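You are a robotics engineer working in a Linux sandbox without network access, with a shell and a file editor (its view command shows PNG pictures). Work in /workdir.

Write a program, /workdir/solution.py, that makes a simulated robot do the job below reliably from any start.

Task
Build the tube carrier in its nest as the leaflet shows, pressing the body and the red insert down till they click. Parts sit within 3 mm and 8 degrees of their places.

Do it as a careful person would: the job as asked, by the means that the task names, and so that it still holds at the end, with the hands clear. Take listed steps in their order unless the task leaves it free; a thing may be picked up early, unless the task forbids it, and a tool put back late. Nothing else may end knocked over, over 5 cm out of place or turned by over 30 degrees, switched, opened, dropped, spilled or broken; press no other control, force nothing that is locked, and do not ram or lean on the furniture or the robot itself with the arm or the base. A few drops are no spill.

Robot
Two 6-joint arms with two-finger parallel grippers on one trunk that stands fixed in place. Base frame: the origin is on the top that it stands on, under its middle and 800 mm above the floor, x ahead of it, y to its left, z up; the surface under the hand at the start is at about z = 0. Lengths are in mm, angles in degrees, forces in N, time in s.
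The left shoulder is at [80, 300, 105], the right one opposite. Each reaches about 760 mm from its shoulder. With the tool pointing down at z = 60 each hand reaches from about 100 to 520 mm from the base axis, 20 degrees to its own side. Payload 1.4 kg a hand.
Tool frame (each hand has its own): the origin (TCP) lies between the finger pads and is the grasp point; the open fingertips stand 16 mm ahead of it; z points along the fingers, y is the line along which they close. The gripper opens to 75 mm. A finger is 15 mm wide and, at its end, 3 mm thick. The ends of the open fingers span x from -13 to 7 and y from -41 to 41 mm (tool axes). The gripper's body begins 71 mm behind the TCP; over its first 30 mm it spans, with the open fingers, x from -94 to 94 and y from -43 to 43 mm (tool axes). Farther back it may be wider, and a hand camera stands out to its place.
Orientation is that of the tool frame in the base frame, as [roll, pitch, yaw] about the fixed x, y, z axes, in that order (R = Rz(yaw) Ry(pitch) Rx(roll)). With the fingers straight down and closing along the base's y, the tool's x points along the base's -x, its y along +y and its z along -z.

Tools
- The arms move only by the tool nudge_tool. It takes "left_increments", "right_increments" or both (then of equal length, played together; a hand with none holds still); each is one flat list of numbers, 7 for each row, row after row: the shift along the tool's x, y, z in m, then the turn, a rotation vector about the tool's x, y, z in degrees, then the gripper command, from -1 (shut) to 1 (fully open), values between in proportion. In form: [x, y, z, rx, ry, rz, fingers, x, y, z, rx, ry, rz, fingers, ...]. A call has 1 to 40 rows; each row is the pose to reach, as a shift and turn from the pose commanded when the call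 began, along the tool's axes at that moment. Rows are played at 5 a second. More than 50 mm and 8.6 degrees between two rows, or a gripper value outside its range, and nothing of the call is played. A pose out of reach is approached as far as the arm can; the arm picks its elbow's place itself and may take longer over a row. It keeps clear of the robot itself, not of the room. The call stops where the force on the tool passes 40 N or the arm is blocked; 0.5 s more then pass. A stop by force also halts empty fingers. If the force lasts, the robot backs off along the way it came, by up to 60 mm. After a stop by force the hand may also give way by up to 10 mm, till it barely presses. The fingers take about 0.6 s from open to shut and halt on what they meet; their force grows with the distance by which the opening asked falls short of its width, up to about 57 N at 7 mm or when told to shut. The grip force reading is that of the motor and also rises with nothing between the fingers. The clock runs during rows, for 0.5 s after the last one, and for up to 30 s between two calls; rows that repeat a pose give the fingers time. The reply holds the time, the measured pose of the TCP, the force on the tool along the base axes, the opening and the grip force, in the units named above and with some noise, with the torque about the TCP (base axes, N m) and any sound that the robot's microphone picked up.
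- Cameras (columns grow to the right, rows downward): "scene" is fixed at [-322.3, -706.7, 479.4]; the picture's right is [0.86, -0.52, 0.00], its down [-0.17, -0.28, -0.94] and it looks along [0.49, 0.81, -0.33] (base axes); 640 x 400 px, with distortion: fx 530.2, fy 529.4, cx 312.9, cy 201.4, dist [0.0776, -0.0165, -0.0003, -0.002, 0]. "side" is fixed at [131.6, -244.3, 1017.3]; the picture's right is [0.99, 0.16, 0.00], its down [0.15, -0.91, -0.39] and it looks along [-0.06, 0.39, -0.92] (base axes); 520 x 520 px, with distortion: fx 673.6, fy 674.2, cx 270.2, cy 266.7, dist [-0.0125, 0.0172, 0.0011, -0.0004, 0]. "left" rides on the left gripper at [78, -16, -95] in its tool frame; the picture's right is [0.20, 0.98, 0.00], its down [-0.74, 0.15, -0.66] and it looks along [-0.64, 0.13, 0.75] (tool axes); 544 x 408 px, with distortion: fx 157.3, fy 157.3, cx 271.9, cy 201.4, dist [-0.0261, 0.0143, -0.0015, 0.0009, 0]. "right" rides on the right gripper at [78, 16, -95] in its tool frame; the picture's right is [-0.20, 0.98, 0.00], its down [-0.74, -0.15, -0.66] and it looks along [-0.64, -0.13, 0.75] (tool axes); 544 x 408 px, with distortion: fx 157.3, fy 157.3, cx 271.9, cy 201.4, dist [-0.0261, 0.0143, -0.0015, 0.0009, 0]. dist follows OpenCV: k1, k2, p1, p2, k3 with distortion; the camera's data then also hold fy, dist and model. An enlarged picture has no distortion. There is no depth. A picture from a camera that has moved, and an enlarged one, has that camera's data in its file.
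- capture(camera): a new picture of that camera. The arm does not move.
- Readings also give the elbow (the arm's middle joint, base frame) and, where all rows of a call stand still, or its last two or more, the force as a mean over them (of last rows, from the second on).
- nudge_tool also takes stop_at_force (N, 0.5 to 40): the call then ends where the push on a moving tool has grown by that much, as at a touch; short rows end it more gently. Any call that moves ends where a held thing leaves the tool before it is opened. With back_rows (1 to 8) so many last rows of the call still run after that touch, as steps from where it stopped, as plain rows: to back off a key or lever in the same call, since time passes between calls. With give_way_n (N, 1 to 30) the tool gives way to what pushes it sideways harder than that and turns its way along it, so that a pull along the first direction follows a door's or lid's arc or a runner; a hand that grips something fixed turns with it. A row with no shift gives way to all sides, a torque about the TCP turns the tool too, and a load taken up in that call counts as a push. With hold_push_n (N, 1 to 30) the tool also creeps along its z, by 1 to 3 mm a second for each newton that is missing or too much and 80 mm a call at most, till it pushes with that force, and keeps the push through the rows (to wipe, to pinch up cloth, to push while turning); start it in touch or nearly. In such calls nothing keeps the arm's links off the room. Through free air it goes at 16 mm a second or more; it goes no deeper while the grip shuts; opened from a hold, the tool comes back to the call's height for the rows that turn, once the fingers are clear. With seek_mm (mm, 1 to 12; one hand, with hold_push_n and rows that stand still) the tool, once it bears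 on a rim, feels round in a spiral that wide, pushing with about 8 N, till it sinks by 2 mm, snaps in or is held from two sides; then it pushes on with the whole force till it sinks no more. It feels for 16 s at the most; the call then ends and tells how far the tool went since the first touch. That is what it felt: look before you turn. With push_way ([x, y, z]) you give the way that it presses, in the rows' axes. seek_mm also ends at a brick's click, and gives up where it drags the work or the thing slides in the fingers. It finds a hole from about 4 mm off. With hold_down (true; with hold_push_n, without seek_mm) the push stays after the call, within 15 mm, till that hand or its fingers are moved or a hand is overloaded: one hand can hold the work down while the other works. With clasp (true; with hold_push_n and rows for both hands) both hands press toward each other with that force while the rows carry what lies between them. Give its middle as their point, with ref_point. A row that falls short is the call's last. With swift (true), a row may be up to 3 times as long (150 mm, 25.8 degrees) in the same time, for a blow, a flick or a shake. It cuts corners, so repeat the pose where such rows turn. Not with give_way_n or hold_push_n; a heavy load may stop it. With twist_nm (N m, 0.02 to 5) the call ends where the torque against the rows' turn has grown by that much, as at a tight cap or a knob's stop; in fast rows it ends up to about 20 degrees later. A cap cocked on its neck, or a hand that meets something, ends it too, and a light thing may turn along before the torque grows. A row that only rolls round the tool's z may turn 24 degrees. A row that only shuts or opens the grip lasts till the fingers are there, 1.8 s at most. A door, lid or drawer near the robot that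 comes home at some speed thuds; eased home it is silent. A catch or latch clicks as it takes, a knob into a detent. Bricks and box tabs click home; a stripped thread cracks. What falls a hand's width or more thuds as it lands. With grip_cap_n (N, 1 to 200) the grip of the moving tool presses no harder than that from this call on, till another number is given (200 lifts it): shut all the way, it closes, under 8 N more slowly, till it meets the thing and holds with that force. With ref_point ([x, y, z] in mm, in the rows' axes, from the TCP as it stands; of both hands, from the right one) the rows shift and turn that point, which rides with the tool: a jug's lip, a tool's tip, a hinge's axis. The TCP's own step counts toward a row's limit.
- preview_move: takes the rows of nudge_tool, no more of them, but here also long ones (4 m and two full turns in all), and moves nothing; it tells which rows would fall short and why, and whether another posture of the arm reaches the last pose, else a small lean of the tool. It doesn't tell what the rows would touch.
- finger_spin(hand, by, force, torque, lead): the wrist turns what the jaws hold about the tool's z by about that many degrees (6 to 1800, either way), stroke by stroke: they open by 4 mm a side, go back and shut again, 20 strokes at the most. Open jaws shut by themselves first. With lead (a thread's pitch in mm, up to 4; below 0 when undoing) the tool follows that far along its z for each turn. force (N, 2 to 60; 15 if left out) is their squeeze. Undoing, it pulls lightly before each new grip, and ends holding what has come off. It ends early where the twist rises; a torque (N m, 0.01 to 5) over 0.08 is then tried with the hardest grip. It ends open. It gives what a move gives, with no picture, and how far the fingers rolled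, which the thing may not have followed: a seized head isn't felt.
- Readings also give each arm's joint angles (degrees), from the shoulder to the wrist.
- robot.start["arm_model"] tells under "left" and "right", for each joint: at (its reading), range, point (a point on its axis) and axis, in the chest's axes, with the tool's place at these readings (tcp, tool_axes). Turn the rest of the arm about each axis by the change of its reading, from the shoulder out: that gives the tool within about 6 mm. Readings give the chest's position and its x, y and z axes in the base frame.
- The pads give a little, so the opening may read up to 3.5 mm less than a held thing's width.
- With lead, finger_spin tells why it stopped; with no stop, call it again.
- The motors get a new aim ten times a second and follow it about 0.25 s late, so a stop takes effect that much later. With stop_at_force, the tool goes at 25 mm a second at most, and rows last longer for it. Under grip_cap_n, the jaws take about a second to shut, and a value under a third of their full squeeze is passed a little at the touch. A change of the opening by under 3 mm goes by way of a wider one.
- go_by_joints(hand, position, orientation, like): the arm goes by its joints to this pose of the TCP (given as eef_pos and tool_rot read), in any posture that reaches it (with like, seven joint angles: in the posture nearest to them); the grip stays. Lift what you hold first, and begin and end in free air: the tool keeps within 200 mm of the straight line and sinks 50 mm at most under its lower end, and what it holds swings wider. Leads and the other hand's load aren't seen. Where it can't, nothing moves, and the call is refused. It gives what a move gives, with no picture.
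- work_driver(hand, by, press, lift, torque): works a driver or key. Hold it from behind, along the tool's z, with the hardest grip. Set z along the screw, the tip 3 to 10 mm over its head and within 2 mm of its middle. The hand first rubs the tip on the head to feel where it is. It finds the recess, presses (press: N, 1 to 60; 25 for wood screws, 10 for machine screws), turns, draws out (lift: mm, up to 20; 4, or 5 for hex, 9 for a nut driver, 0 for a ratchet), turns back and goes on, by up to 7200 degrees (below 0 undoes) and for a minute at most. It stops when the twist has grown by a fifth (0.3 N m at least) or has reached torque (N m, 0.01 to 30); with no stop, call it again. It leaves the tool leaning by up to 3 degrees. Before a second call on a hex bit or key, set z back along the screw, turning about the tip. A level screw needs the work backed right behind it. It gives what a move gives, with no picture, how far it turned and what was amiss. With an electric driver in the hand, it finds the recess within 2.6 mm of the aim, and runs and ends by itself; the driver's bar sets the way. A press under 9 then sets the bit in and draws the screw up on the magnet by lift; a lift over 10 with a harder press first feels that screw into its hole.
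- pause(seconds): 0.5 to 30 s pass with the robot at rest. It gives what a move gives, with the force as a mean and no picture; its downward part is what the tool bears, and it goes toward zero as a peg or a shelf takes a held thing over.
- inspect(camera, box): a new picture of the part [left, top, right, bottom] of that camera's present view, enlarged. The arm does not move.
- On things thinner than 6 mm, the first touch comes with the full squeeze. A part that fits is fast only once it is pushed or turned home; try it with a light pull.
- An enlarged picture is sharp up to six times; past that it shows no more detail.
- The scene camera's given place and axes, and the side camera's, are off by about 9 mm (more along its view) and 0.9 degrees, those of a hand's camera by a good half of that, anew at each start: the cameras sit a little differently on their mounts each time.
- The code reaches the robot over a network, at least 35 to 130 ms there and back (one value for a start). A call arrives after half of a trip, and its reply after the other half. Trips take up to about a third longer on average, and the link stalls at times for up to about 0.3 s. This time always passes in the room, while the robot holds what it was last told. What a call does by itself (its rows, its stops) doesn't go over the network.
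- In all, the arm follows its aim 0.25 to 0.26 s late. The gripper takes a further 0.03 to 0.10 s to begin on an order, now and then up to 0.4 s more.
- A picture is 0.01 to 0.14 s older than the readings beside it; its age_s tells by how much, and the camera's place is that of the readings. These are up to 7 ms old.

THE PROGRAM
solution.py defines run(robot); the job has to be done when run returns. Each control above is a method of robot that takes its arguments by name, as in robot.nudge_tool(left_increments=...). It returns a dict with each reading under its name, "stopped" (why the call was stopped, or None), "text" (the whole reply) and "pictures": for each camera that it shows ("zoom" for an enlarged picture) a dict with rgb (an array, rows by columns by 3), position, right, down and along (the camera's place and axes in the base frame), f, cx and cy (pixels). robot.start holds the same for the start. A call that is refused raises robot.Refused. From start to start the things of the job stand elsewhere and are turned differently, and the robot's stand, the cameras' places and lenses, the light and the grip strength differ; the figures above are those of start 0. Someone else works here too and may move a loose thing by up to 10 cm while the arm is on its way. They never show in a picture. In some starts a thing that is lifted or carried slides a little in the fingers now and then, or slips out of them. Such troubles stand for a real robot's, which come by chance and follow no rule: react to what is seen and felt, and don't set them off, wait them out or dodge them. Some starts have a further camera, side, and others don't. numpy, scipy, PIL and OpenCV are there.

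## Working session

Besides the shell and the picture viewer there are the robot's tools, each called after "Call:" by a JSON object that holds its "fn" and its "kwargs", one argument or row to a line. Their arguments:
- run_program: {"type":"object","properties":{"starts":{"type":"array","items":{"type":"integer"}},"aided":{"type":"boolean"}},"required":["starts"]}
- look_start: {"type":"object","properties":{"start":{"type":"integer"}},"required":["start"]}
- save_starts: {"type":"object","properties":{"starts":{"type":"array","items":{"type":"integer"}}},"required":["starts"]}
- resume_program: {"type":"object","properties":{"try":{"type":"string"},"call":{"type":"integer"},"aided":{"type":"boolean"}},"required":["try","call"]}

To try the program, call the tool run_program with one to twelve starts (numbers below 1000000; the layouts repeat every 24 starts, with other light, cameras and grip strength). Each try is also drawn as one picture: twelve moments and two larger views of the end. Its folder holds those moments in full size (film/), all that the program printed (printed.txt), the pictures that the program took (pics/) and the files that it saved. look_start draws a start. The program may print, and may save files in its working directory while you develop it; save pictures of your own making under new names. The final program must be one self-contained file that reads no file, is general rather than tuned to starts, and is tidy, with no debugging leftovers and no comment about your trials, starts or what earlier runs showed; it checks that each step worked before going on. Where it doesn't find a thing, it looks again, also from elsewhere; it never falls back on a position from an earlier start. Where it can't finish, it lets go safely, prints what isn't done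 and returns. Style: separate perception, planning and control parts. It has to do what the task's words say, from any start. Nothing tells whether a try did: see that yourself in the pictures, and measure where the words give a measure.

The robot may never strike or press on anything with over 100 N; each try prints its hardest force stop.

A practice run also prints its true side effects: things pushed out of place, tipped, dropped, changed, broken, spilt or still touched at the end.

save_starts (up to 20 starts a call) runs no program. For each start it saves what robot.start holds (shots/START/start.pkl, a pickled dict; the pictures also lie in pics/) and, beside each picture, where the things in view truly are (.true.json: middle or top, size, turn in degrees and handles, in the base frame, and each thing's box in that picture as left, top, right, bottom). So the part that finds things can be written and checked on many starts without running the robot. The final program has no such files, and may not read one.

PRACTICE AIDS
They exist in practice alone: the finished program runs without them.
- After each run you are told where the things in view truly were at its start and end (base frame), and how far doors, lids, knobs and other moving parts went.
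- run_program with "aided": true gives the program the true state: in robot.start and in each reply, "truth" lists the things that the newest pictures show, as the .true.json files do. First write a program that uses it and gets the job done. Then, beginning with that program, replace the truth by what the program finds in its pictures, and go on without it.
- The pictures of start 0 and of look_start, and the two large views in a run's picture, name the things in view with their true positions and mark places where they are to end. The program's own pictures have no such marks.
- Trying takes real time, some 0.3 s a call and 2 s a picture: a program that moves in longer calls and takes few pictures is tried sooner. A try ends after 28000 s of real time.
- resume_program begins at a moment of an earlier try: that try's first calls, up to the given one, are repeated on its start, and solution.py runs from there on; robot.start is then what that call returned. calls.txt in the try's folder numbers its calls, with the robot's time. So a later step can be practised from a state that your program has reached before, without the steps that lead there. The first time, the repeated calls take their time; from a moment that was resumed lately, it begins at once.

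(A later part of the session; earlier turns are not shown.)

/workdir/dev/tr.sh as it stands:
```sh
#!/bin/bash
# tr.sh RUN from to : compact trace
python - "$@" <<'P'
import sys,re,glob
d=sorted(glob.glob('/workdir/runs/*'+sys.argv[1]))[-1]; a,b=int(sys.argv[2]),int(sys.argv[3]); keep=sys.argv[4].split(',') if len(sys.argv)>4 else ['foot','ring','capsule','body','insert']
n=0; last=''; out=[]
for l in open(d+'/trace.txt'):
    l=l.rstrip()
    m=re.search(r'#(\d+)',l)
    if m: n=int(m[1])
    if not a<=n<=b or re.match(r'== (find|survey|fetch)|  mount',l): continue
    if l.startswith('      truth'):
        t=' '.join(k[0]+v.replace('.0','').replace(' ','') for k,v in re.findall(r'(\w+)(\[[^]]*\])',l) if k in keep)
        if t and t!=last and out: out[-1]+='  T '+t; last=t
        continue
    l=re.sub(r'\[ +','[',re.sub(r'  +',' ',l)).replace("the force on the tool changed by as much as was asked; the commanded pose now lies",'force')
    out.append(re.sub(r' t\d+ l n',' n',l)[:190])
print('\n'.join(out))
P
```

Call:
{"fn": "run_program", "kwargs": {
  "starts": [72,73,74,75,76,77,78,79,80,81,82,83],
  "aided": true
}}

```text
start 72: the program ran to its end; ended at 541 s after 501 calls; force stops 0; side effects: none; picture: runs/041_start72/film.png
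truly, at the start (base frame, mm): ribbed carrier foot middle [171.0, 138.0, 9.0], turned -89.0 degrees; brass ballast ring middle [175.0, -8.0, 6.0], turned 91.0 degrees; blue chip capsule middle [166.0, -45.0, 6.0], turned -113.0 degrees; numbered carrier body middle [37.0, 160.0, 15.0], turned -123.0 degrees; red funnel insert middle [216.0, 235.0, 14.0], turned 148.0 degrees; red plug middle [327.0, -327.0, 7.0], turned -90.0 degrees; carrier leaflet middle [407.0, 227.0, 133.0], turned -92.0 degrees; red plug middle [327.0, -263.0, 7.0], turned -90.0 degrees; blue plug middle [327.0, -393.0, 7.0], turned -90.0 degrees; green plug middle [327.0, -197.0, 7.0], turned -90.0 degrees; red lead middle [200.0, -295.0, 3.0]; green plug middle [327.0, -133.0, 7.0], turned -90.0 degrees; green lead middle [200.0, -165.0, 3.0]
truly, at the end (base frame, mm): ribbed carrier foot middle [134.0, 50.0, 15.0], turned -108.0 degrees; brass ballast ring middle [133.0, 50.0, 21.0], turned 163.0 degrees; blue chip capsule middle [133.0, 50.0, 21.0], turned -114.0 degrees; numbered carrier body middle [134.0, 50.0, 38.0], turned -117.0 degrees; red funnel insert middle [134.0, 50.0, 46.0], turned -35.0 degrees; red plug middle [327.0, -327.0, 7.0], turned -90.0 degrees; red plug middle [327.0, -263.0, 7.0], turned -90.0 degrees; blue plug middle [327.0, -393.0, 7.0], turned -90.0 degrees; green plug middle [327.0, -197.0, 7.0], turned -90.0 degrees; red lead middle [200.0, -295.0, 3.0]; carrier leaflet middle [407.0, 227.0, 133.0], turned -92.0 degrees; green plug middle [327.0, -133.0, 7.0], turned -90.0 degrees; green lead middle [200.0, -165.0, 3.0]
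#89 !! grip: the ring has moved
#241 snap
#274 stopped in row 11 (left hand): the held thing left the tool; the comma
#274 !! place: the insert is not in the fingers
#309 stopped in row 15 (left hand): the force on the tool changed by as muc
#325 !! grip: the insert has moved
#372 stopped in row 17 (left hand): the force on the tool changed by as muc
#409 stopped in row 17 (left hand): the force on the tool changed by as muc
#449 stopped in row 14 (left hand): the force on the tool changed by as muc
#495 snap
END calls 501 pics 163 t 541 real 1039 cpu 205 mem 199

start 73: the program ran to its end; ended at 246 s after 287 calls; force stops 0; side effects: none; picture: runs/041_start73/film.png
truly, at the start (base frame, mm): ribbed carrier foot middle [164.0, 141.0, 9.0], turned 147.0 degrees; brass ballast ring middle [288.0, 163.0, 6.0], turned -180.0 degrees; blue chip capsule middle [14.0, 114.0, 6.0], turned -116.0 degrees; numbered carrier body middle [132.0, -79.0, 15.0], turned 66.0 degrees; red funnel insert middle [250.0, 94.0, 14.0], turned 72.0 degrees; red plug middle [377.0, -327.0, 7.0], turned -90.0 degrees; red plug middle [377.0, -263.0, 7.0], turned -90.0 degrees; blue plug middle [377.0, -393.0, 7.0], turned -90.0 degrees; carrier leaflet middle [431.0, 237.0, 133.0], turned -89.0 degrees; green plug middle [377.0, -197.0, 7.0], turned -90.0 degrees; red lead middle [250.0, -295.0, 3.0]; green plug middle [377.0, -133.0, 7.0], turned -90.0 degrees; green lead middle [250.0, -165.0, 3.0]
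truly, at the end (base frame, mm): ribbed carrier foot middle [183.0, 51.0, 15.0], turned 105.0 degrees; brass ballast ring middle [184.0, 51.0, 21.0], turned -153.0 degrees; blue chip capsule middle [185.0, 51.0, 21.0], turned -127.0 degrees; numbered carrier body middle [183.0, 51.0, 38.0], turned 112.0 degrees; red funnel insert middle [183.0, 51.0, 46.0], turned 15.0 degrees; red plug middle [377.0, -327.0, 7.0], turned -90.0 degrees; red plug middle [377.0, -263.0, 7.0], turned -90.0 degrees; blue plug middle [377.0, -393.0, 7.0], turned -90.0 degrees; green plug middle [377.0, -197.0, 7.0], turned -90.0 degrees; carrier leaflet middle [431.0, 237.0, 133.0], turned -89.0 degrees; red lead middle [250.0, -295.0, 3.0]; green plug middle [377.0, -133.0, 7.0], turned -90.0 degrees; green lead middle [250.0, -165.0, 3.0]
#35 !! grip: the foot has moved
#233 snap
#280 snap
END calls 287 pics 100 t 246 real 563 cpu 83 mem 172

start 74: the program ran to its end; ended at 256 s after 283 calls; force stops 0; side effects: none; picture: runs/041_start74/film.png
truly, at the start (base frame, mm): ribbed carrier foot middle [269.0, 397.0, 9.0], turned 20.0 degrees; brass ballast ring middle [81.0, 80.0, 6.0], turned -165.0 degrees; blue chip capsule middle [146.0, -111.0, 6.0], turned -70.0 degrees; numbered carrier body middle [80.0, 140.0, 15.0], turned -125.0 degrees; red funnel insert middle [293.0, 304.0, 14.0], turned 107.0 degrees; blue plug middle [377.0, -293.0, 7.0], turned -90.0 degrees; red plug middle [377.0, -227.0, 7.0], turned -90.0 degrees; carrier leaflet middle [454.0, 302.0, 133.0], turned -90.0 degrees; red plug middle [377.0, -163.0, 7.0], turned -90.0 degrees; red lead middle [250.0, -195.0, 3.0]; green plug middle [377.0, -97.0, 7.0], turned -90.0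 degrees; green plug middle [377.0, -33.0, 7.0], turned -90.0 degrees; green lead middle [250.0, -65.0, 3.0]
truly, at the end (base frame, mm): ribbed carrier foot middle [182.0, 150.0, 15.0], turned -27.0 degrees; brass ballast ring middle [183.0, 150.0, 21.0], turned -172.0 degrees; numbered carrier body middle [182.0, 150.0, 38.0], turned -175.0 degrees; red funnel insert middle [182.0, 150.0, 46.0], turned -15.0 degrees; blue plug middle [377.0, -293.0, 7.0], turned -90.0 degrees; red plug middle [377.0, -227.0, 7.0], turned -90.0 degrees; red plug middle [377.0, -163.0, 7.0], turned -90.0 degrees; carrier leaflet middle [454.0, 302.0, 133.0], turned -90.0 degrees; red lead middle [250.0, -195.0, 3.0]; green plug middle [377.0, -97.0, 7.0], turned -90.0 degrees; green plug middle [377.0, -33.0, 7.0], turned -90.0 degrees; green lead middle [250.0, -65.0, 3.0]
#229 snap
#276 snap
END calls 283 pics 92 t 256 real 545 cpu 74 mem 181

start 75: the program ran to its end; ended at 294 s after 328 calls; force stops 0; side effects: none; picture: runs/041_start75/film.png
truly, at the start (base frame, mm): ribbed carrier foot middle [186.0, 93.0, 9.0], turned 175.0 degrees; brass ballast ring middle [177.0, 147.0, 6.0], turned 118.0 degrees; blue chip capsule middle [196.0, -33.0, 6.0], turned 46.0 degrees; numbered carrier body middle [119.0, 175.0, 15.0], turned -113.0 degrees; red funnel insert middle [158.0, -106.0, 14.0], turned 94.0 degrees; red plug middle [327.0, -313.0, 7.0], turned -90.0 degrees; green plug middle [327.0, -247.0, 7.0], turned -90.0 degrees; red plug middle [327.0, -377.0, 7.0], turned -90.0 degrees; green plug middle [327.0, -183.0, 7.0], turned -90.0 degrees; red lead middle [200.0, -345.0, 3.0]; green lead middle [200.0, -215.0, 3.0]; blue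 plug middle [327.0, -443.0, 7.0], turned -90.0 degrees; carrier leaflet middle [357.0, 224.0, 133.0], turned -93.0 degrees; label roll middle [591.0, 643.0, 147.0], turned -180.0 degrees
truly, at the end (base frame, mm): ribbed carrier foot middle [133.0, -1.0, 15.0], turned 166.0 degrees; brass ballast ring middle [133.0, -2.0, 21.0], turned 116.0 degrees; blue chip capsule middle [133.0, -2.0, 21.0], turned 27.0 degrees; numbered carrier body middle [133.0, -1.0, 38.0], turned 155.0 degrees; red funnel insert middle [133.0, -1.0, 46.0], turned 65.0 degrees; red plug middle [327.0, -313.0, 7.0], turned -90.0 degrees; green plug middle [327.0, -247.0, 7.0], turned -90.0 degrees; red plug middle [327.0, -377.0, 7.0], turned -90.0 degrees; carrier leaflet middle [357.0, 224.0, 133.0], turned -93.0 degrees; green plug middle [327.0, -183.0, 7.0], turned -90.0 degrees; red lead middle [200.0, -345.0, 3.0]; green lead middle [200.0, -215.0, 3.0]; blue plug middle [327.0, -443.0, 7.0], turned -90.0 degrees
#253 snap
#320 snap
END calls 328 pics 113 t 294 real 591 cpu 76 mem 193

start 76: the program ran to its end; ended at 247 s after 300 calls; force stops 0; side effects: none; picture: runs/041_start76/film.png
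truly, at the start (base frame, mm): ribbed carrier foot middle [231.0, 44.0, 9.0], turned 74.0 degrees; brass ballast ring middle [53.0, 68.0, 6.0], turned 151.0 degrees; blue chip capsule middle [111.0, 142.0, 6.0], turned -144.0 degrees; numbered carrier body middle [222.0, 241.0, 15.0], turned 166.0 degrees; red funnel insert middle [190.0, 342.0, 14.0], turned -19.0 degrees; carrier leaflet middle [408.0, 328.0, 133.0], turned -92.0 degrees; blue plug middle [377.0, -293.0, 7.0], turned -90.0 degrees; red plug middle [377.0, -227.0, 7.0], turned -90.0 degrees; red plug middle [377.0, -163.0, 7.0], turned -90.0 degrees; red lead middle [250.0, -195.0, 3.0]; green plug middle [377.0, -97.0, 7.0], turned -90.0 degrees; green plug middle [377.0, -33.0, 7.0], turned -90.0 degrees; green lead middle [250.0, -65.0, 3.0]
truly, at the end (base frame, mm): ribbed carrier foot middle [183.0, 149.0, 15.0], turned 78.0 degrees; brass ballast ring middle [183.0, 149.0, 21.0], turned 13.0 degrees; blue chip capsule middle [182.0, 149.0, 21.0], turned -143.0 degrees; numbered carrier body middle [183.0, 149.0, 38.0], turned -175.0 degrees; red funnel insert middle [183.0, 149.0, 46.0], turned -114.0 degrees; blue plug middle [377.0, -293.0, 7.0], turned -90.0 degrees; red plug middle [377.0, -227.0, 7.0], turned -90.0 degrees; carrier leaflet middle [408.0, 328.0, 133.0], turned -92.0 degrees; red plug middle [377.0, -163.0, 7.0], turned -90.0 degrees; red lead middle [250.0, -195.0, 3.0]; green plug middle [377.0, -97.0, 7.0], turned -90.0 degrees; green plug middle [377.0, -33.0, 7.0], turned -90.0 degrees; green lead middle [250.0, -65.0, 3.0]
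#247 snap
#294 snap
END calls 300 pics 96 t 247 real 528 cpu 56 mem 172

start 77: the program ran to its end; ended at 196 s after 267 calls; force stops 0; side effects: none; picture: runs/041_start77/film.png
truly, at the start (base frame, mm): ribbed carrier foot middle [274.0, 334.0, 9.0], turned 32.0 degrees; brass ballast ring middle [305.0, 142.0, 6.0], turned -77.0 degrees; blue chip capsule middle [268.0, 146.0, 6.0], turned 161.0 degrees; numbered carrier body middle [173.0, 244.0, 15.0], turned 56.0 degrees; red funnel insert middle [223.0, 57.0, 14.0], turned -128.0 degrees; blue plug middle [377.0, -293.0, 7.0], turned -90.0 degrees; red plug middle [377.0, -227.0, 7.0], turned -90.0 degrees; carrier leaflet middle [461.0, 305.0, 133.0], turned -89.0 degrees; red plug middle [377.0, -163.0, 7.0], turned -90.0 degrees; red lead middle [250.0, -195.0, 3.0]; green plug middle [377.0, -97.0, 7.0], turned -90.0 degrees; green plug middle [377.0, -33.0, 7.0], turned -90.0 degrees; green lead middle [250.0, -65.0, 3.0]
truly, at the end (base frame, mm): ribbed carrier foot middle [183.0, 149.0, 15.0], turned -28.0 degrees; brass ballast ring middle [183.0, 148.0, 21.0], turned -107.0 degrees; blue chip capsule middle [183.0, 148.0, 21.0], turned 147.0 degrees; numbered carrier body middle [183.0, 149.0, 38.0], turned -8.0 degrees; red funnel insert middle [183.0, 149.0, 46.0], turned -123.0 degrees; blue plug middle [377.0, -293.0, 7.0], turned -90.0 degrees; red plug middle [377.0, -227.0, 7.0], turned -90.0 degrees; red plug middle [377.0, -163.0, 7.0], turned -90.0 degrees; red lead middle [250.0, -195.0, 3.0]; carrier leaflet middle [461.0, 305.0, 133.0], turned -89.0 degrees; green plug middle [377.0, -97.0, 7.0], turned -90.0 degrees; green plug middle [377.0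, -33.0, 7.0], turned -90.0 degrees; green lead middle [250.0, -65.0, 3.0]
#209 snap
#260 snap
END calls 267 pics 87 t 196 real 425 cpu 41 mem 203

start 78: the program ran to its end; ended at 258 s after 303 calls; force stops 0; side effects: none; picture: runs/041_start78/film.png
truly, at the start (base frame, mm): ribbed carrier foot middle [0.0, 160.0, 9.0], turned 123.0 degrees; brass ballast ring middle [215.0, -45.0, 6.0], turned -23.0 degrees; blue chip capsule middle [270.0, 19.0, 6.0], turned 84.0 degrees; numbered carrier body middle [207.0, 236.0, 15.0], turned -63.0 degrees; red funnel insert middle [148.0, 182.0, 14.0], turned 129.0 degrees; red plug middle [327.0, -327.0, 7.0], turned -90.0 degrees; red plug middle [327.0, -263.0, 7.0], turned -90.0 degrees; carrier leaflet middle [404.0, 211.0, 133.0], turned -92.0 degrees; blue plug middle [327.0, -393.0, 7.0], turned -90.0 degrees; green plug middle [327.0, -197.0, 7.0], turned -90.0 degrees; red lead middle [200.0, -295.0, 3.0]; green plug middle [327.0, -133.0, 7.0], turned -90.0 degrees; green lead middle [200.0, -165.0, 3.0]
truly, at the end (base frame, mm): ribbed carrier foot middle [133.0, 49.0, 15.0], turned -157.0 degrees; brass ballast ring middle [133.0, 48.0, 21.0], turned -30.0 degrees; blue chip capsule middle [134.0, 48.0, 21.0], turned 84.0 degrees; numbered carrier body middle [133.0, 49.0, 38.0], turned -145.0 degrees; red funnel insert middle [133.0, 49.0, 46.0], turned 77.0 degrees; red plug middle [327.0, -327.0, 7.0], turned -90.0 degrees; red plug middle [327.0, -263.0, 7.0], turned -90.0 degrees; blue plug middle [327.0, -393.0, 7.0], turned -90.0 degrees; green plug middle [327.0, -197.0, 7.0], turned -90.0 degrees; red lead middle [200.0, -295.0, 3.0]; carrier leaflet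 middle [404.0, 211.0, 133.0], turned -92.0 degrees; green plug middle [327.0, -133.0, 7.0], turned -90.0 degrees; green lead middle [200.0, -165.0, 3.0]
#244 snap
#297 snap
END calls 303 pics 91 t 258 real 518 cpu 61 mem 186

start 79: the program ran to its end; ended at 239 s after 273 calls; force stops 0; side effects: none; picture: runs/041_start79/film.png
truly, at the start (base frame, mm): ribbed carrier foot middle [180.0, 195.0, 9.0], turned 0.0 degrees; brass ballast ring middle [148.0, -65.0, 6.0], turned 106.0 degrees; blue chip capsule middle [152.0, -128.0, 6.0], turned -4.0 degrees; numbered carrier body middle [212.0, 124.0, 15.0], turned -46.0 degrees; red funnel insert middle [243.0, 209.0, 14.0], turned 153.0 degrees; red plug middle [377.0, -327.0, 7.0], turned -90.0 degrees; red plug middle [377.0, -263.0, 7.0], turned -90.0 degrees; blue plug middle [377.0, -393.0, 7.0], turned -90.0 degrees; green plug middle [377.0, -197.0, 7.0], turned -90.0 degrees; red lead middle [250.0, -295.0, 3.0]; carrier leaflet middle [458.0, 169.0, 133.0], turned -77.0 degrees; green plug middle [377.0, -133.0, 7.0], turned -90.0 degrees; green lead middle [250.0, -165.0, 3.0]
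truly, at the end (base frame, mm): ribbed carrier foot middle [184.0, 50.0, 15.0], turned -78.0 degrees; brass ballast ring middle [184.0, 50.0, 21.0], turned 119.0 degrees; blue chip capsule middle [184.0, 50.0, 21.0], turned -79.0 degrees; numbered carrier body middle [184.0, 50.0, 38.0], turned -39.0 degrees; red funnel insert middle [184.0, 50.0, 46.0], turned 115.0 degrees; red plug middle [377.0, -327.0, 7.0], turned -90.0 degrees; red plug middle [377.0, -263.0, 7.0], turned -90.0 degrees; blue plug middle [377.0, -393.0, 7.0], turned -90.0 degrees; green plug middle [377.0, -197.0, 7.0], turned -90.0 degrees; red lead middle [250.0, -295.0, 3.0]; green plug middle [377.0, -133.0, 7.0], turned -90.0 degrees; green lead middle [250.0, -165.0, 3.0]; carrier leaflet middle [458.0, 169.0, 133.0], turned -77.0 degrees
#63 stopped in row 4 (left hand): the force on the tool changed by as much
#216 snap
#265 snap
END calls 273 pics 89 t 239 real 490 cpu 54 mem 205

start 80: the program ran to its end; ended at 306 s after 328 calls; force stops 0; side effects: none; picture: runs/041_start80/film.png
truly, at the start (base frame, mm): ribbed carrier foot middle [244.0, 221.0, 9.0], turned -92.0 degrees; brass ballast ring middle [261.0, 317.0, 6.0], turned -140.0 degrees; blue chip capsule middle [79.0, -51.0, 6.0], turned -12.0 degrees; numbered carrier body middle [261.0, 87.0, 15.0], turned 161.0 degrees; red funnel insert middle [79.0, 41.0, 14.0], turned 115.0 degrees; red plug middle [377.0, -277.0, 7.0], turned -90.0 degrees; blue plug middle [377.0, -343.0, 7.0], turned -90.0 degrees; red plug middle [377.0, -213.0, 7.0], turned -90.0 degrees; carrier leaflet middle [464.0, 250.0, 133.0], turned -90.0 degrees; green plug middle [377.0, -147.0, 7.0], turned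 -90.0 degrees; red lead middle [250.0, -245.0, 3.0]; green plug middle [377.0, -83.0, 7.0], turned -90.0 degrees; green lead middle [250.0, -115.0, 3.0]
truly, at the end (base frame, mm): ribbed carrier foot middle [183.0, 101.0, 15.0], turned -143.0 degrees; brass ballast ring middle [184.0, 101.0, 21.0], turned 167.0 degrees; blue chip capsule middle [184.0, 101.0, 21.0], turned 17.0 degrees; numbered carrier body middle [183.0, 101.0, 38.0], turned 150.0 degrees; red funnel insert middle [183.0, 101.0, 46.0], turned 82.0 degrees; red plug middle [377.0, -277.0, 7.0], turned -90.0 degrees; blue plug middle [377.0, -343.0, 7.0], turned -90.0 degrees; red plug middle [377.0, -213.0, 7.0], turned -90.0 degrees; green plug middle [377.0, -147.0, 7.0], turned -90.0 degrees; red lead middle [250.0, -245.0, 3.0]; carrier leaflet middle [464.0, 250.0, 133.0], turned -90.0 degrees; green plug middle [377.0, -83.0, 7.0], turned -90.0 degrees; green lead middle [250.0, -115.0, 3.0]
#29 !! grip: the foot has moved
#167 !! grip: the capsule has moved
#272 snap
#321 snap
END calls 328 pics 107 t 306 real 642 cpu 109 mem 190

start 81: the program ran to its end; ended at 210 s after 267 calls; force stops 0; side effects: none; picture: runs/041_start81/film.png
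truly, at the start (base frame, mm): ribbed carrier foot middle [234.0, 265.0, 9.0], turned 6.0 degrees; brass ballast ring middle [114.0, 115.0, 6.0], turned -86.0 degrees; blue chip capsule middle [277.0, 83.0, 6.0], turned -142.0 degrees; numbered carrier body middle [240.0, 341.0, 15.0], turned -109.0 degrees; red funnel insert middle [122.0, 202.0, 14.0], turned -88.0 degrees; blue plug middle [377.0, -293.0, 7.0], turned -90.0 degrees; red plug middle [377.0, -227.0, 7.0], turned -90.0 degrees; carrier leaflet middle [443.0, 288.0, 133.0], turned -94.0 degrees; red plug middle [377.0, -163.0, 7.0], turned -90.0 degrees; red lead middle [250.0, -195.0, 3.0]; green plug middle [377.0, -97.0, 7.0], turned -90.0 degrees; green plug middle [377.0, -33.0, 7.0], turned -90.0 degrees; green lead middle [250.0, -65.0, 3.0]
truly, at the end (base frame, mm): ribbed carrier foot middle [183.0, 151.0, 15.0], turned 4.0 degrees; brass ballast ring middle [183.0, 151.0, 21.0], turned -62.0 degrees; blue chip capsule middle [184.0, 151.0, 21.0], turned -107.0 degrees; numbered carrier body middle [183.0, 151.0, 38.0], turned -171.0 degrees; red funnel insert middle [183.0, 151.0, 46.0], turned -120.0 degrees; blue plug middle [377.0, -293.0, 7.0], turned -90.0 degrees; red plug middle [377.0, -227.0, 7.0], turned -90.0 degrees; red plug middle [377.0, -163.0, 7.0], turned -90.0 degrees; carrier leaflet middle [443.0, 288.0, 133.0], turned -94.0 degrees; red lead middle [250.0, -195.0, 3.0]; green plug middle [377.0, -97.0, 7.0], turned -90.0 degrees; green plug middle [377.0, -33.0, 7.0], turned -90.0 degrees; green lead middle [250.0, -65.0, 3.0]
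#209 snap
#260 snap
END calls 267 pics 88 t 210 real 463 cpu 48 mem 175

start 82: the program ran to its end; ended at 387 s after 395 calls; force stops 0; side effects: none; picture: runs/041_start82/film.png
truly, at the start (base frame, mm): ribbed carrier foot middle [279.0, 121.0, 9.0], turned -18.0 degrees; brass ballast ring middle [236.0, -23.0, 6.0], turned 100.0 degrees; blue chip capsule middle [181.0, 125.0, 6.0], turned -69.0 degrees; numbered carrier body middle [149.0, 168.0, 15.0], turned -100.0 degrees; red funnel insert middle [95.0, -59.0, 14.0], turned -55.0 degrees; red plug middle [377.0, -327.0, 7.0], turned -90.0 degrees; red plug middle [377.0, -263.0, 7.0], turned -90.0 degrees; blue plug middle [377.0, -393.0, 7.0], turned -90.0 degrees; green plug middle [377.0, -197.0, 7.0], turned -90.0 degrees; carrier leaflet middle [431.0, 216.0, 133.0], turned -90.0 degrees; red lead middle [250.0, -295.0, 3.0]; green plug middle [377.0, -133.0, 7.0], turned -90.0 degrees; green lead middle [250.0, -165.0, 3.0]
truly, at the end (base frame, mm): ribbed carrier foot middle [183.0, 51.0, 15.0], turned 7.0 degrees; brass ballast ring middle [182.0, 51.0, 21.0], turned 98.0 degrees; blue chip capsule middle [182.0, 50.0, 21.0], turned -58.0 degrees; numbered carrier body middle [183.0, 51.0, 38.0], turned -139.0 degrees; red funnel insert middle [183.0, 51.0, 46.0], turned -151.0 degrees; red plug middle [377.0, -327.0, 7.0], turned -90.0 degrees; red plug middle [377.0, -263.0, 7.0], turned -90.0 degrees; blue plug middle [377.0, -393.0, 7.0], turned -90.0 degrees; green plug middle [377.0, -197.0, 7.0], turned -90.0 degrees; red lead middle [250.0, -295.0, 3.0]; carrier leaflet middle [431.0, 216.0, 133.0], turned -90.0 degrees; green plug middle [377.0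, -133.0, 7.0], turned -90.0 degrees; green lead middle [250.0, -165.0, 3.0]
#228 snap
#266 stopped in row 3 (left hand): the held thing left the tool; the comman
#266 !! pick: the insert is not in the fingers
#302 stopped in row 15 (left hand): the held thing left the tool; the comma
#302 !! set_down: the insert is not in the fingers
#340 stopped in row 12 (left hand): the force on the tool changed by as muc
#389 snap
END calls 395 pics 121 t 387 real 737 cpu 121 mem 203

start 83: the program ran to its end; ended at 239 s after 277 calls; force stops 0; side effects: none; picture: runs/041_start83/film.png
truly, at the start (base frame, mm): ribbed carrier foot middle [83.0, 133.0, 9.0], turned 45.0 degrees; brass ballast ring middle [281.0, 145.0, 6.0], turned 92.0 degrees; blue chip capsule middle [147.0, 130.0, 6.0], turned -77.0 degrees; numbered carrier body middle [124.0, -34.0, 15.0], turned 163.0 degrees; red funnel insert middle [263.0, 240.0, 14.0], turned 13.0 degrees; red plug middle [377.0, -327.0, 7.0], turned -90.0 degrees; red plug middle [377.0, -263.0, 7.0], turned -90.0 degrees; blue plug middle [377.0, -393.0, 7.0], turned -90.0 degrees; green plug middle [377.0, -197.0, 7.0], turned -90.0 degrees; carrier leaflet middle [467.0, 238.0, 133.0], turned -76.0 degrees; red lead middle [250.0, -295.0, 3.0]; green plug middle [377.0, -133.0, 7.0], turned -90.0 degrees; green lead middle [250.0, -165.0, 3.0]
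truly, at the end (base frame, mm): ribbed carrier foot middle [183.0, 49.0, 15.0], turned 22.0 degrees; brass ballast ring middle [183.0, 48.0, 21.0], turned 62.0 degrees; blue chip capsule middle [182.0, 49.0, 21.0], turned -77.0 degrees; numbered carrier body middle [183.0, 49.0, 38.0], turned 178.0 degrees; red funnel insert middle [183.0, 49.0, 46.0], turned -35.0 degrees; red plug middle [377.0, -327.0, 7.0], turned -90.0 degrees; red plug middle [377.0, -263.0, 7.0], turned -90.0 degrees; blue plug middle [377.0, -393.0, 7.0], turned -90.0 degrees; green plug middle [377.0, -197.0, 7.0], turned -90.0 degrees; red lead middle [250.0, -295.0, 3.0]; green plug middle [377.0, -133.0, 7.0], turned -90.0 degrees; carrier leaflet middle [467.0, 238.0, 133.0], turned -76.0 degrees; green lead middle [250.0, -165.0, 3.0]
#218 snap
#270 snap
END calls 277 pics 89 t 239 real 486 cpu 54 mem 189
```

```bash
cd /workdir; dev/tr.sh 041_start74 0 300 | grep -E "T f|==" | sed -E 's/ n[0-9]+ d\[.*(T f)/ \1/' | cut -c1-130 | tail -32; grep truth runs/041_start74/trace.txt | tail -3
```

```text
 #215 T f[182,150,15] r[183,150,21] c[184,150,21] b[182,150,63] i[293,304,14]
 #217 T f[182,150,15] r[183,150,21] c[184,150,21] b[183,150,50] i[293,304,14]
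 #218 T f[182,150,15] r[183,150,21] c[184,150,21] b[183,150,49] i[293,304,14]
 #219 T f[182,150,15] r[183,150,21] c[184,150,21] b[182,151,48] i[293,304,14]
 #221 T f[182,150,15] r[183,150,21] c[184,150,21] b[183,151,48] i[293,304,14]
 #222 T f[182,150,15] r[183,150,21] c[184,150,21] b[182,151,47] i[293,304,14]
 #224 T f[182,150,15] r[183,150,21] c[184,150,21] b[183,151,46] i[293,304,14]
 #226 T f[182,150,15] r[183,150,21] c[184,150,21] b[182,151,42] i[293,304,14]
 #228 T f[182,150,14] r[183,150,21] c[184,150,21] b[182,150,38] i[293,304,14]
 #230 T f[182,150,15] r[183,150,21] c[184,150,21] b[182,150,38] i[293,304,14]
 #231 T f[182,150,15] r[183,150,21] c[184,150,21] b[182,151,38] i[293,304,14]
 #232 T f[182,150,15] r[183,150,21] c[184,150,21] b[182,150,38] i[293,304,14]
== add insert #235 t203
== pick insert #235 t203
== get_over insert #235 t203
== grip #244 t213
 #260 T f[182,150,15] r[183,150,21] c[184,150,21] b[182,150,38] i[293,305,14]
 #261 T f[182,150,15] r[183,150,21] c[184,150,21] b[182,150,38] i[292,304,33]
 #263 T f[182,150,15] r[183,150,21] c[184,150,21] b[182,150,38] i[293,305,78]
== place insert #263 t227  T f[182,150,15] r[183,150,21] c[184,150,21] b[182,150,38] i[292,305,78]
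 #265 T f[182,150,15] r[183,150,21] c[184,150,21] b[182,150,38] i[185,151,89]
== put_in insert #265 t232  T f[182,150,15] r[183,150,21] c[184,150,21] b[182,150,38] i[185,150,89]
 #267 T f[182,150,15] r[183,150,21] c[184,150,21] b[182,150,38] i[182,151,87]
 #269 T f[182,150,15] r[183,150,21] c[184,150,21] b[182,150,38] i[182,151,75]
 #270 T f[182,150,15] r[183,150,21] c[184,150,21] b[182,150,38] i[182,151,74]
 #272 T f[182,150,15] r[183,150,21] c[184,150,21] b[182,150,38] i[182,151,72]
 #274 T f[182,150,15] r[183,150,21] c[184,150,21] b[182,150,38] i[182,150,47]
 #276 T f[182,150,14] r[183,150,21] c[183,150,21] b[182,150,38] i[182,150,46]
 #277 T f[182,150,15] r[183,150,21] c[183,150,21] b[182,150,38] i[182,150,46]
 #278 T f[182,150,15] r[183,150,21] c[184,150,21] b[182,150,38] i[182,150,46]
== withdraw #280 t250
== recover #280 t250
      truth foot[182.0, 150.0, 15.0] ring[183.0, 150.0, 21.0] capsule[184.0, 150.0, 21.0] body[182.0, 150.0, 38.0] insert[182.0, 150.0, 46.0]
      truth foot[182.0, 150.0, 15.0] ring[183.0, 150.0, 21.0] capsule[184.0, 150.0, 21.0] body[182.0, 150.0, 38.0] insert[182.0, 150.0, 46.0]
      truth foot[182.0, 150.0, 15.0] ring[183.0, 150.0, 21.0] capsule[184.0, 150.0, 21.0] body[182.0, 150.0, 38.0] insert[182.0, 150.0, 46.0]
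```

```bash
cd /workdir && dev/tr.sh 041_start72 268 460 | grep -vE "^ #[0-9]+ n1 " | sed -E 's/  T f.* i\[/ T i[/' | cut -c1-170
```

```text
 #268 look insert p[214.1 235.1 2.4] lean[-0.1 -0.1] sup 0.75 in tool [-0.1 0.4 39.2]
 #269 n2 d[-0. 0. 0.] g0 -> p[213.7 234.8 41.4] F[-0.3 -0.6 0.4] op25.9 T i[216,235,14]
 shut True op 25.9 want 26.4 upright pitch -0
 #271 look || held insert p[-0.8 -0.4 39.3] lean[0.4 0.6] sup 0.75
 #272 n3 d[0.4 0.1 -46.2] g0 -> p[212.7 235.1 104.5] F[0. 0.5 -0.5] op25.9 T i[216,235,77]
== place insert #272 t233 T i[215,235,77]
 #274 n12 d[72.3 -187.3 -13.4] g0 -> p[175. 91.2 115. ] F[-0.2 -0.8 0.1] op0.8 {'stopped': 'stopped in row 11 (left hand): the held thing left the tool; the commanded pos
#274 !! place: the insert is not in the fingers
== recover #274 t236
 #275 n2 d[-0. -0. 0.] g38 -> p[175. 91.6 115. ] F[0.3 0.5 0.6] op38.0
== pick insert #275 t237
== get_over insert #275 t237
 #277 identify [('ring', 0.86), ('insert', 0.77), ('foot', 0.53)] [181. 242. 0.] -> None
 #278 identify [('ring', 0.74), ('insert', 0.73), ('body', 0.52)] [170. 227. 0.] -> None
 #279 recognise near [132.8 50.3 63.9] -> insert p[130.6 56.1 33.6] lean[13. -55.1] sup 1.00 axis [2.3 -9.6 1.5] mid [133.8 42.6 35.7] ev 7 no
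 #280 recognise near [177. 235. 10.6] -> insert p[175.6 232.8 32.5] lean[-0.1 0.2] sup 0.89 axis [-0. 0. -10.] mid [175.6 232.9 18.5] ev 56 OK
 way [132.6 -26.8 105. 96.8 -35. ] clear 30 merit 4 open 34
 #283 n22 d[121.7 85. 9.4] g34 -> p[177.8 240.8 105.2] F[1.8 0.6 0.5] op34.8
 #285 recognise near [175.6 232.9 18.5] -> insert p[175.5 233.8 34. ] lean[-1. -0.] sup 0.86 axis [-0.2 -0. -10. ] mid [175.3 233.8 20. ] ev 25 OK
 refreshed trunk trunk p[0. 0. 0.] lean[0. 0.] sup 0.00 clutter [] leaflet [302.7 289.2 6. ]
 way [132.1 -26.5 105. 96.7 -35. ] clear 30 merit 4 open 34
== grip #289 t272
 #290 look insert p[175.1 233.1 34. ] lean[-0.9 -0.1] sup 0.87 in tool [-34.9 -1.9 61.8]
 #291 n2 d[-20.5 -1.4 28.4] g34 -> p[176.9 240.9 72.2] F[0.5 0.5 0.5] op34.8
 #294 look insert p[175.2 233.1 33.8] lean[-0.9 -0.1] sup 0.84 in tool [-13.8 0.1 33. ]
 #297 look insert p[175.2 233.5 33.1] lean[-1.2 -0.1] sup 0.86 in tool [-7.3 0.3 23.4]
 #299 look insert p[175. 233.6 33. ] lean[-1. 0.1] sup 0.86 in tool [-5.2 0.4 20.6]
 #300 n8 d[-8.3 0.4 11.8] g34 feel -> p[177.5 240. 38.2] F[1. 1.2 0.9] op34.8
 #301 look insert p[175.4 233.5 32.5] lean[-0.9 -0.1] sup 0.83 in tool [2.3 -0.2 8.6]
 #302 n2 d[0. 0. 0.] g0 -> p[177.4 240. 38. ] F[0.3 -0.1 0.7] op17.2
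 shut True op 17.2 want 18.4 upright pitch 145
 #303 n2 d[11.5 0. -16.4] g0 -> p[178. 240.1 57.4] F[0.5 -0.4 -1.3] op17.2 T i[177,235,33]
 #304 look || held insert p[2.3 -0.2 8.5] lean[-32.8 -0.2] sup 0.76
 #305 n3 d[27.6 0.9 -38.7] g0 -> p[177.4 239.7 103.5] F[0.1 0.3 -1.2] op17.2 T i[176,235,79]
== set_down #305 t285
 #307 n39 d[119.7 -58.6 82.2] g0 -> p[186. 84.7 105.1] F[-1. 0.8 0. ] op17.4 T i[169,75,92]
 #308 n3 d[35.3 -0.2 39.5] g0 -> p[185.4 83.2 54.6] F[-0.9 0.4 0.6] op17.4 T i[169,74,41]
 #309 n28 d[36.6 -0.1 41.1] g0 feel -> p[184.9 83.8 35.8] F[1.5 -0.5 0.5] op17.4 {'stopped': "stopped in row 15 (left hand): force on the row's line, as far along as the 
 #310 n2 d[0. -0. -0.] g29 -> p[184.5 83.8 35.5] F[-0.2 -0.5 0.4] op29.4 T i[183,81,12]
 #311 n4 d[-46.5 -0.3 -51.6] g29 -> p[184.7 84. 102. ] F[1. 0. -1.6] op29.4
== pick insert #311 t303
== get_over insert #311 t303
 way [249.8 -63.9 105. 99.9 0. ] clear 22 merit 14 open 42
 #314 n32 d[-14.7 -0.1 9.2] g42 -> p[171. 74.2 106.8] F[-0.6 -0.1 0.4] op42.4
 #316 look nest p[131.1 47.3 10.8] lean[0.6 0.5] sup 0.87 | foot [0.6 -0.3 -0. ] 0.81 | body [0.6 -0.4 17. ] 0.94
 #317 recognise near [169.5 75.2 22.8] -> insert p[192.9 85.3 11.9] lean[-47.3 -29.6] sup 0.79 axis [-8.2 -5.2 2.3] mid [181.4 78. 15.1] ev 32 OK
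 refreshed trunk trunk p[0. 0. 0.] lean[0. 0.] sup 0.00 clutter [] leaflet [306.7 291.2 -0.9]
 way [254.1 -64.3 105. 96.2 22. ] clear 16 merit 9 open 42
 #321 n4 d[2.8 -2.2 1.8] g42 -> p[168.7 71.6 105.3] F[0.3 0.9 -0.7] op42.4
== grip #321 t321
 #322 look insert p[191. 85.7 12.9] lean[-47.2 -29.6] sup 0.64 in tool [9. -1.4 95.6]
 #323 n2 d[13.2 -0.7 32.8] g42 -> p[167.8 70.8 71.7] F[1.1 -0.1 0.2] op42.4
 #325 look insert p[192.1 85.1 12.2] lean[-47.2 -29.7] sup 0.44 in tool [-4.9 -1.4 63.2]
#325 !! grip: the insert has moved
== recover #325 t323
 #326 n2 d[0. -0. 0.] g54 -> p[168.5 71.1 69.2] F[0.5 -0.7 0.9] op54.1
 #327 n2 d[-13.1 0.6 -33.3] g54 -> p[168.1 71.6 101.9] F[0.9 1.2 -1.8] op54.1
== pick insert #327 t326
== get_over insert #327 t326
 #329 identify [('ring', 0.72), ('insert', 0.62)] [192. 86. 0.] -> None
 #330 identify [('ring', 0.68), ('insert', 0.65)] [176. 78. 0.] -> None
 #331 recognise near [132.2 47.3 63.8] -> insert p[145.4 61.1 36.9] lean[22.1 -0.1] sup 1.00 axis [3.9 -0. -9.2] mid [150.7 61. 24. ] ev 7 no
 #332 recognise near [185. 82. 10.6] -> insert p[171.2 78.3 -9.6] lean[50.2 27.2] sup 0.36 axis [8.8 4.7 0.9] mid [183.5 85. -8.3] ev -5 no
 #334 n9 d[-162.7 127.1 42.8] g75 -> p[242.7 269.9 126.3] F[0.5 -0.5 -0.8] op74.7
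 #336 identify [('insert', 0.66), ('ring', 0.54)] [183. 96. 0.] -> None
 #337 recognise near [179. 80. 10.6] -> insert p[191.7 90.4 12.2] lean[-47.5 -29.5] sup 0.76 axis [-8.3 -5.1 2.2] mid [180.1 83.2 15.2] ev 30 OK
 way [247.5 -57.8 105. -90.5 22. ] clear 31 merit 8 open 34
 #340 n24 d[18.6 -185.8 21.5] g34 -> p[191.5 90. 105.1] F[0.1 0. -0.1] op33.9
 #342 look nest p[133. 48.9 9.7] lean[0.8 0.9] sup 0.88 | foot [0.7 -0.5 -0. ] 0.69 | body [0.7 -0.5 17. ] 0.91
 #343 recognise near [180.1 83.2 15.2] -> insert p[194.8 86.4 11.8] lean[-47.6 -29.6] sup 0.88 axis [-8.3 -5.2 2.1] mid [183.2 79.2 14.8] ev 25 OK
 #344 identify [('foot', 0.79), ('nest', 0.74), ('body', 0.73)] [90. 15. 0.] -> None
 refreshed trunk trunk p[0. 0. 0.] lean[0. 0.] sup 0.00 clutter [] leaflet [315.5 286.4 -1.1]
 way [252.6 -57.7 105. -90.5 22. ] clear 30 merit 8 open 34
== grip #348 t363
 #349 look insert p[196.4 87.1 12.1] lean[-47.5 -29.8] sup 0.85 in tool [36.9 -0.2 85.9]
 #350 n2 d[15. -0.2 34.1] g34 -> p[197.3 86.5 70.4] F[-0.1 -0.4 0.6] op33.9
 #353 look insert p[196. 87.2 12.1] lean[-47.5 -29.8] sup 0.85 in tool [21. 1.2 51.5]
 #357 look insert p[196.2 87. 12. ] lean[-47.6 -29.7] sup 0.86 in tool [16.5 -0.1 39.9]
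 #359 look insert p[196.3 86.9 12.1] lean[-47.6 -29.8] sup 0.85 in tool [15.8 -0.2 37.9]
 #360 n15 d[10.9 -0.2 26.2] g34 feel -> p[194.9 85.6 23.5] F[0.7 -0.8 0.3] op33.9
 #364 look insert p[196.9 87.8 12. ] lean[-47.5 -29.9] sup 0.76 in tool [5.8 0.4 11.1]
 #365 n2 d[0. 0. 0.] g0 -> p[196.3 86. 25.5] F[-0.2 -0.6 0.4] op17.3 T i[184,80,13]
 shut True op 17.3 want 18.4 upright pitch 101
 #366 n2 d[-7.5 -0.2 -18.5] g0 -> p[195.8 87.8 44.1] F[0.4 0.8 -0.9] op17.3 T i[183,81,31]
 #367 look || held insert p[5.8 -0.1 11.1] lean[-56.3 -0.4] sup 0.67
 #368 n4 d[-23. -1. -56.4] g0 -> p[197. 86.9 104.9] F[0. 1.2 -0.4] op17.3 T i[184,80,92]
== set_down #368 t380
 #370 n4 d[-11.3 -3.2 4.6] g0 -> p[185.5 83.2 108.3] F[-1.4 0.3 -0.8] op17.3 T i[170,75,101]
 #371 n3 d[39.6 -0.5 44.8] g0 -> p[184. 84.3 48.1] F[-0.5 0. -0.1] op17.3 T i[169,76,41]
 #372 n28 d[36.5 -0.4 41.1] g0 feel -> p[183. 83.7 23.5] F[0.3 -0.1 0.9] op17.3 {'stopped': "stopped in row 17 (left hand): force on the row's line, as far along as the t
 #373 n2 d[-0. 0. 0.] g29 -> p[183.4 83.7 23.4] F[0.2 -0.2 0.5] op29.4 T i[169,76,16]
 #374 n5 d[-54.5 0.4 -60.7] g29 -> p[183.8 84.8 102. ] F[-0.4 0.2 0. ] op29.4
== pick insert #374 t391
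== get_over insert #374 t391
 way [248.9 -63.7 105. 109.9 0. ] clear 16 merit 12 open 42
 #377 n34 d[-13.8 0.2 8.4] g42 -> p[171.7 74. 107.5] F[0. -0.4 0.6] op42.2
 #379 look nest p[131.4 46.9 11.4] lean[0.7 0.5] sup 0.82 | foot [0.6 -0.3 -0. ] 0.77 | body [0.6 -0.4 17. ] 0.95
 #380 recognise near [169.9 76.3 14. ] -> insert p[176.5 78.7 11.6] lean[-39.4 -22.9] sup 0.81 axis [-6.9 -4. 6.1] mid [166.9 73.1 20.1] ev 41 OK
 refreshed trunk trunk p[0. 0. 0.] lean[0. 0.] sup 0.00 clutter [] leaflet [304.8 291.2 1.1]
 way [250.1 -65. 105. -82.9 33. ] clear 12 merit 6 open 42
 #384 n5 d[6.2 4.1 2.5] g42 -> p[163.3 73.2 106.5] F[0.4 -0.2 0.8] op42.2
== grip #384 t409
 #385 look insert p[176.4 79.5 12.1] lean[-39.6 -22.7] sup 0.83 in tool [-48.4 2.7 82.3]
 #386 n2 d[-11.8 1.1 28.1] g42 -> p[163.2 73.6 75.8] F[1.1 -1.8 0.6] op42.2
 #389 look insert p[176.5 79.5 11.8] lean[-39.7 -22.7] sup 0.83 in tool [-36.6 0.2 53.4]
 #393 look insert p[176.3 79.6 11.6] lean[-39.7 -22.8] sup 0.80 in tool [-31.3 0.3 41.7]
 #396 look insert p[176.5 79.2 11.4] lean[-39.8 -22.7] sup 0.80 in tool [-30.5 0.1 39.6]
 #397 n12 d[-8.3 0.1 20.8] g42 feel -> p[165.2 72.8 37.4] F[-0.3 0.5 0. ] op42.2
 #401 look insert p[176.1 79.1 11.4] lean[-39.7 -22.7] sup 0.82 in tool [-21.8 -0.4 17.9]
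 #402 n2 d[0. 0. 0.] g0 -> p[163.5 73. 36.1] F[-0.3 0.3 0.2] op25.6 T i[169,77,16]
 shut True op 25.6 want 26.4 upright pitch -75
 #403 n2 d[7.5 -0.9 -18.5] g0 -> p[163.3 73.2 53.8] F[-1. -0.2 -1.4] op25.6 T i[169,76,33]
 #404 look || held insert p[-22.5 -0.3 17.2] lean[55.4 0.4] sup 0.82
 #405 n3 d[19.3 -2. -47.4] g0 -> p[165.1 72.3 106.2] F[-1.4 -0.9 -0.4] op25.6 T i[171,75,86]
== set_down #405 t427
 #407 n28 d[-126.2 65.8 -52.8] g0 -> p[242.8 200.8 106.1] F[-0.5 -0.5 -0.3] op25.6 T i[242,200,86]
 #408 n3 d[-26.1 0.1 37.3] g0 -> p[243.8 199.2 61.5] F[0. 0.2 -0.2] op25.6 T i[244,199,42]
 #409 n28 d[-31.3 -0.2 45.2] g0 feel -> p[243.1 201.3 37.4] F[-0.6 0.5 -0.1] op25.6 {'stopped': "stopped in row 17 (left hand): force on the row's line, as far along as t
 #410 n2 d[0. 0. 0.] g38 -> p[243.1 200.5 36.9] F[0.5 0.5 -0.9] op37.6 T i[249,205,12]
 #411 n4 d[39.1 0.1 -55.8] g38 -> p[244.4 201.6 102. ] F[-0.6 -0.2 -1.2] op37.6
== pick insert #411 t444
== get_over insert #411 t444
 way [208. -28.2 105. -49.9 0. ] clear 35 merit 17 open 42
 #414 n9 d[1.1 -1. -2.9] g42 -> p[242.9 200.2 107.7] F[0.3 -0.1 0.5] op42.4
 #416 recognise near [243.1 201.8 15.9] -> insert p[241.5 193.7 12.7] lean[29.3 47.9] sup 0.86 axis [5.1 8.4 2. ] mid [248.6 205.4 15.5] ev 27 OK
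 refreshed trunk trunk p[0. 0. 0.] lean[0. 0.] sup 0.00 clutter [] leaflet [308.6 286.8 -0.3]
 way [212.4 -22.9 105. -98.7 22. ] clear 29 merit 12 open 42
 way [212.4 -22.9 105. -98.7 22. ] clear 29 merit 12 open 42
 #419 n9 d[14.1 15.6 2.8] g42 -> p[254. 218.5 103.4] F[-0.6 -0.2 0.2] op42.4
 #421 recognise near [248.6 205.4 15.5] -> insert p[242.3 194.9 10.9] lean[29. 47.9] sup 0.81 axis [5.1 8.4 2.1] mid [249.4 206.6 13.8] ev 45 OK
 #422 identify [('insert', 0.76), ('body', 0.72), ('foot', 0.65), ('ring', 0.6)] [259. 229. 0.] -> None
 refreshed trunk trunk p[0. 0. 0.] lean[0. 0.] sup 0.00 clutter [] leaflet [309.7 291.1 -2. ]
 way [212.6 -22.6 105. -98.8 22. ] clear 29 merit 12 open 42
== grip #426 t466
 #427 look insert p[242.8 194.7 11. ] lean[29. 47.9] sup 0.79 in tool [11.1 -2.1 97.4]
 #428 n2 d[14.8 -1.1 35.2] g42 -> p[256.7 217.1 69.9] F[0.1 0. 0.6] op42.4
 #431 look insert p[243.5 195.1 10.7] lean[28.9 48. ] sup 0.76 in tool [-3.4 0.8 61.4]
 #435 look insert p[243.7 195. 10.6] lean[28.9 48. ] sup 0.72 in tool [-9.6 -0.5 49.5]
 #437 look insert p[243.9 195.2 10.7] lean[28.8 48. ] sup 0.70 in tool [-10. -0. 48.2]
 #438 n13 d[8.9 -0. 22.4] g42 feel -> p[257.4 218.1 26.3] F[0.6 1.1 0.2] op42.4
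 #441 look insert p[242.9 195. 10.5] lean[29. 48.] sup 0.76 in tool [-19.2 -0.6 26.2]
 #442 n2 d[0. -0. 0.] g0 -> p[258. 218.9 27.6] F[0.8 -0.5 -0.4] op25.8 T i[249,205,13]
 shut True op 25.8 want 26.4 upright pitch -56
 #443 n2 d[-7.6 0.4 -18.5] g0 -> p[258.4 219.8 46. ] F[0.9 -1.7 -0.9] op25.8 T i[250,205,31]
 #444 look || held insert p[-20.6 -0. 27. ] lean[46.7 -0.2] sup 0.62
 #445 n3 d[-22.4 0.8 -54.6] g0 -> p[258.3 218.8 105.3] F[-0.4 0. -0.7] op25.8 T i[250,205,90]
== set_down #445 t482
 #447 n11 d[20.2 -51.3 -8.7] g0 -> p[226.9 264.3 106.1] F[0.3 0.5 0.9] op25.8 T i[228,266,82]
 #448 n3 d[-26.8 -0.5 38.8] g0 -> p[226.2 265. 59.8] F[0.3 0.2 1.1] op25.8 T i[227,267,36]
 #449 n28 d[-31.4 -0.5 45.2] g0 feel -> p[225.2 265.9 41.1] F[-0.5 -0.9 -0.1] op25.8 {'stopped': "stopped in row 14 (left hand): force on the row's line, as far along as 
 #450 n2 d[0. 0. 0.] g38 -> p[225. 266.2 41.1] F[0.7 0. -0.2] op37.5 T i[225,263,14]
 #451 n4 d[37. 0.3 -52.1] g38 -> p[225.3 266.3 102.8] F[0.6 0.1 -0.9] op37.5
== pick insert #451 t493
== get_over insert #451 t493
 way [169.3 -11.9 105. 19.9 0. ] clear 35 merit 17 open 42
 #454 n20 d[0.1 0.5 -2.6] g42 -> p[225.3 264.6 106.3] F[1.1 0.1 -0.1] op42.6
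 #456 recognise near [225. 264.7 21.2] -> insert p[222.9 263.4 3.4] lean[-0.1 -0.4] sup 0.89 axis [-0. -0.1 10. ] mid [222.9 263.3 17.4] ev 53 OK
 refreshed trunk trunk p[0. 0. 0.] lean[0. 0.] sup 0.00 clutter [] leaflet [302.7 289.2 3.4]
 way [167.5 -12.6 105. 20. 0.1] clear 27 merit 17 open 42
== grip #460 t506
```

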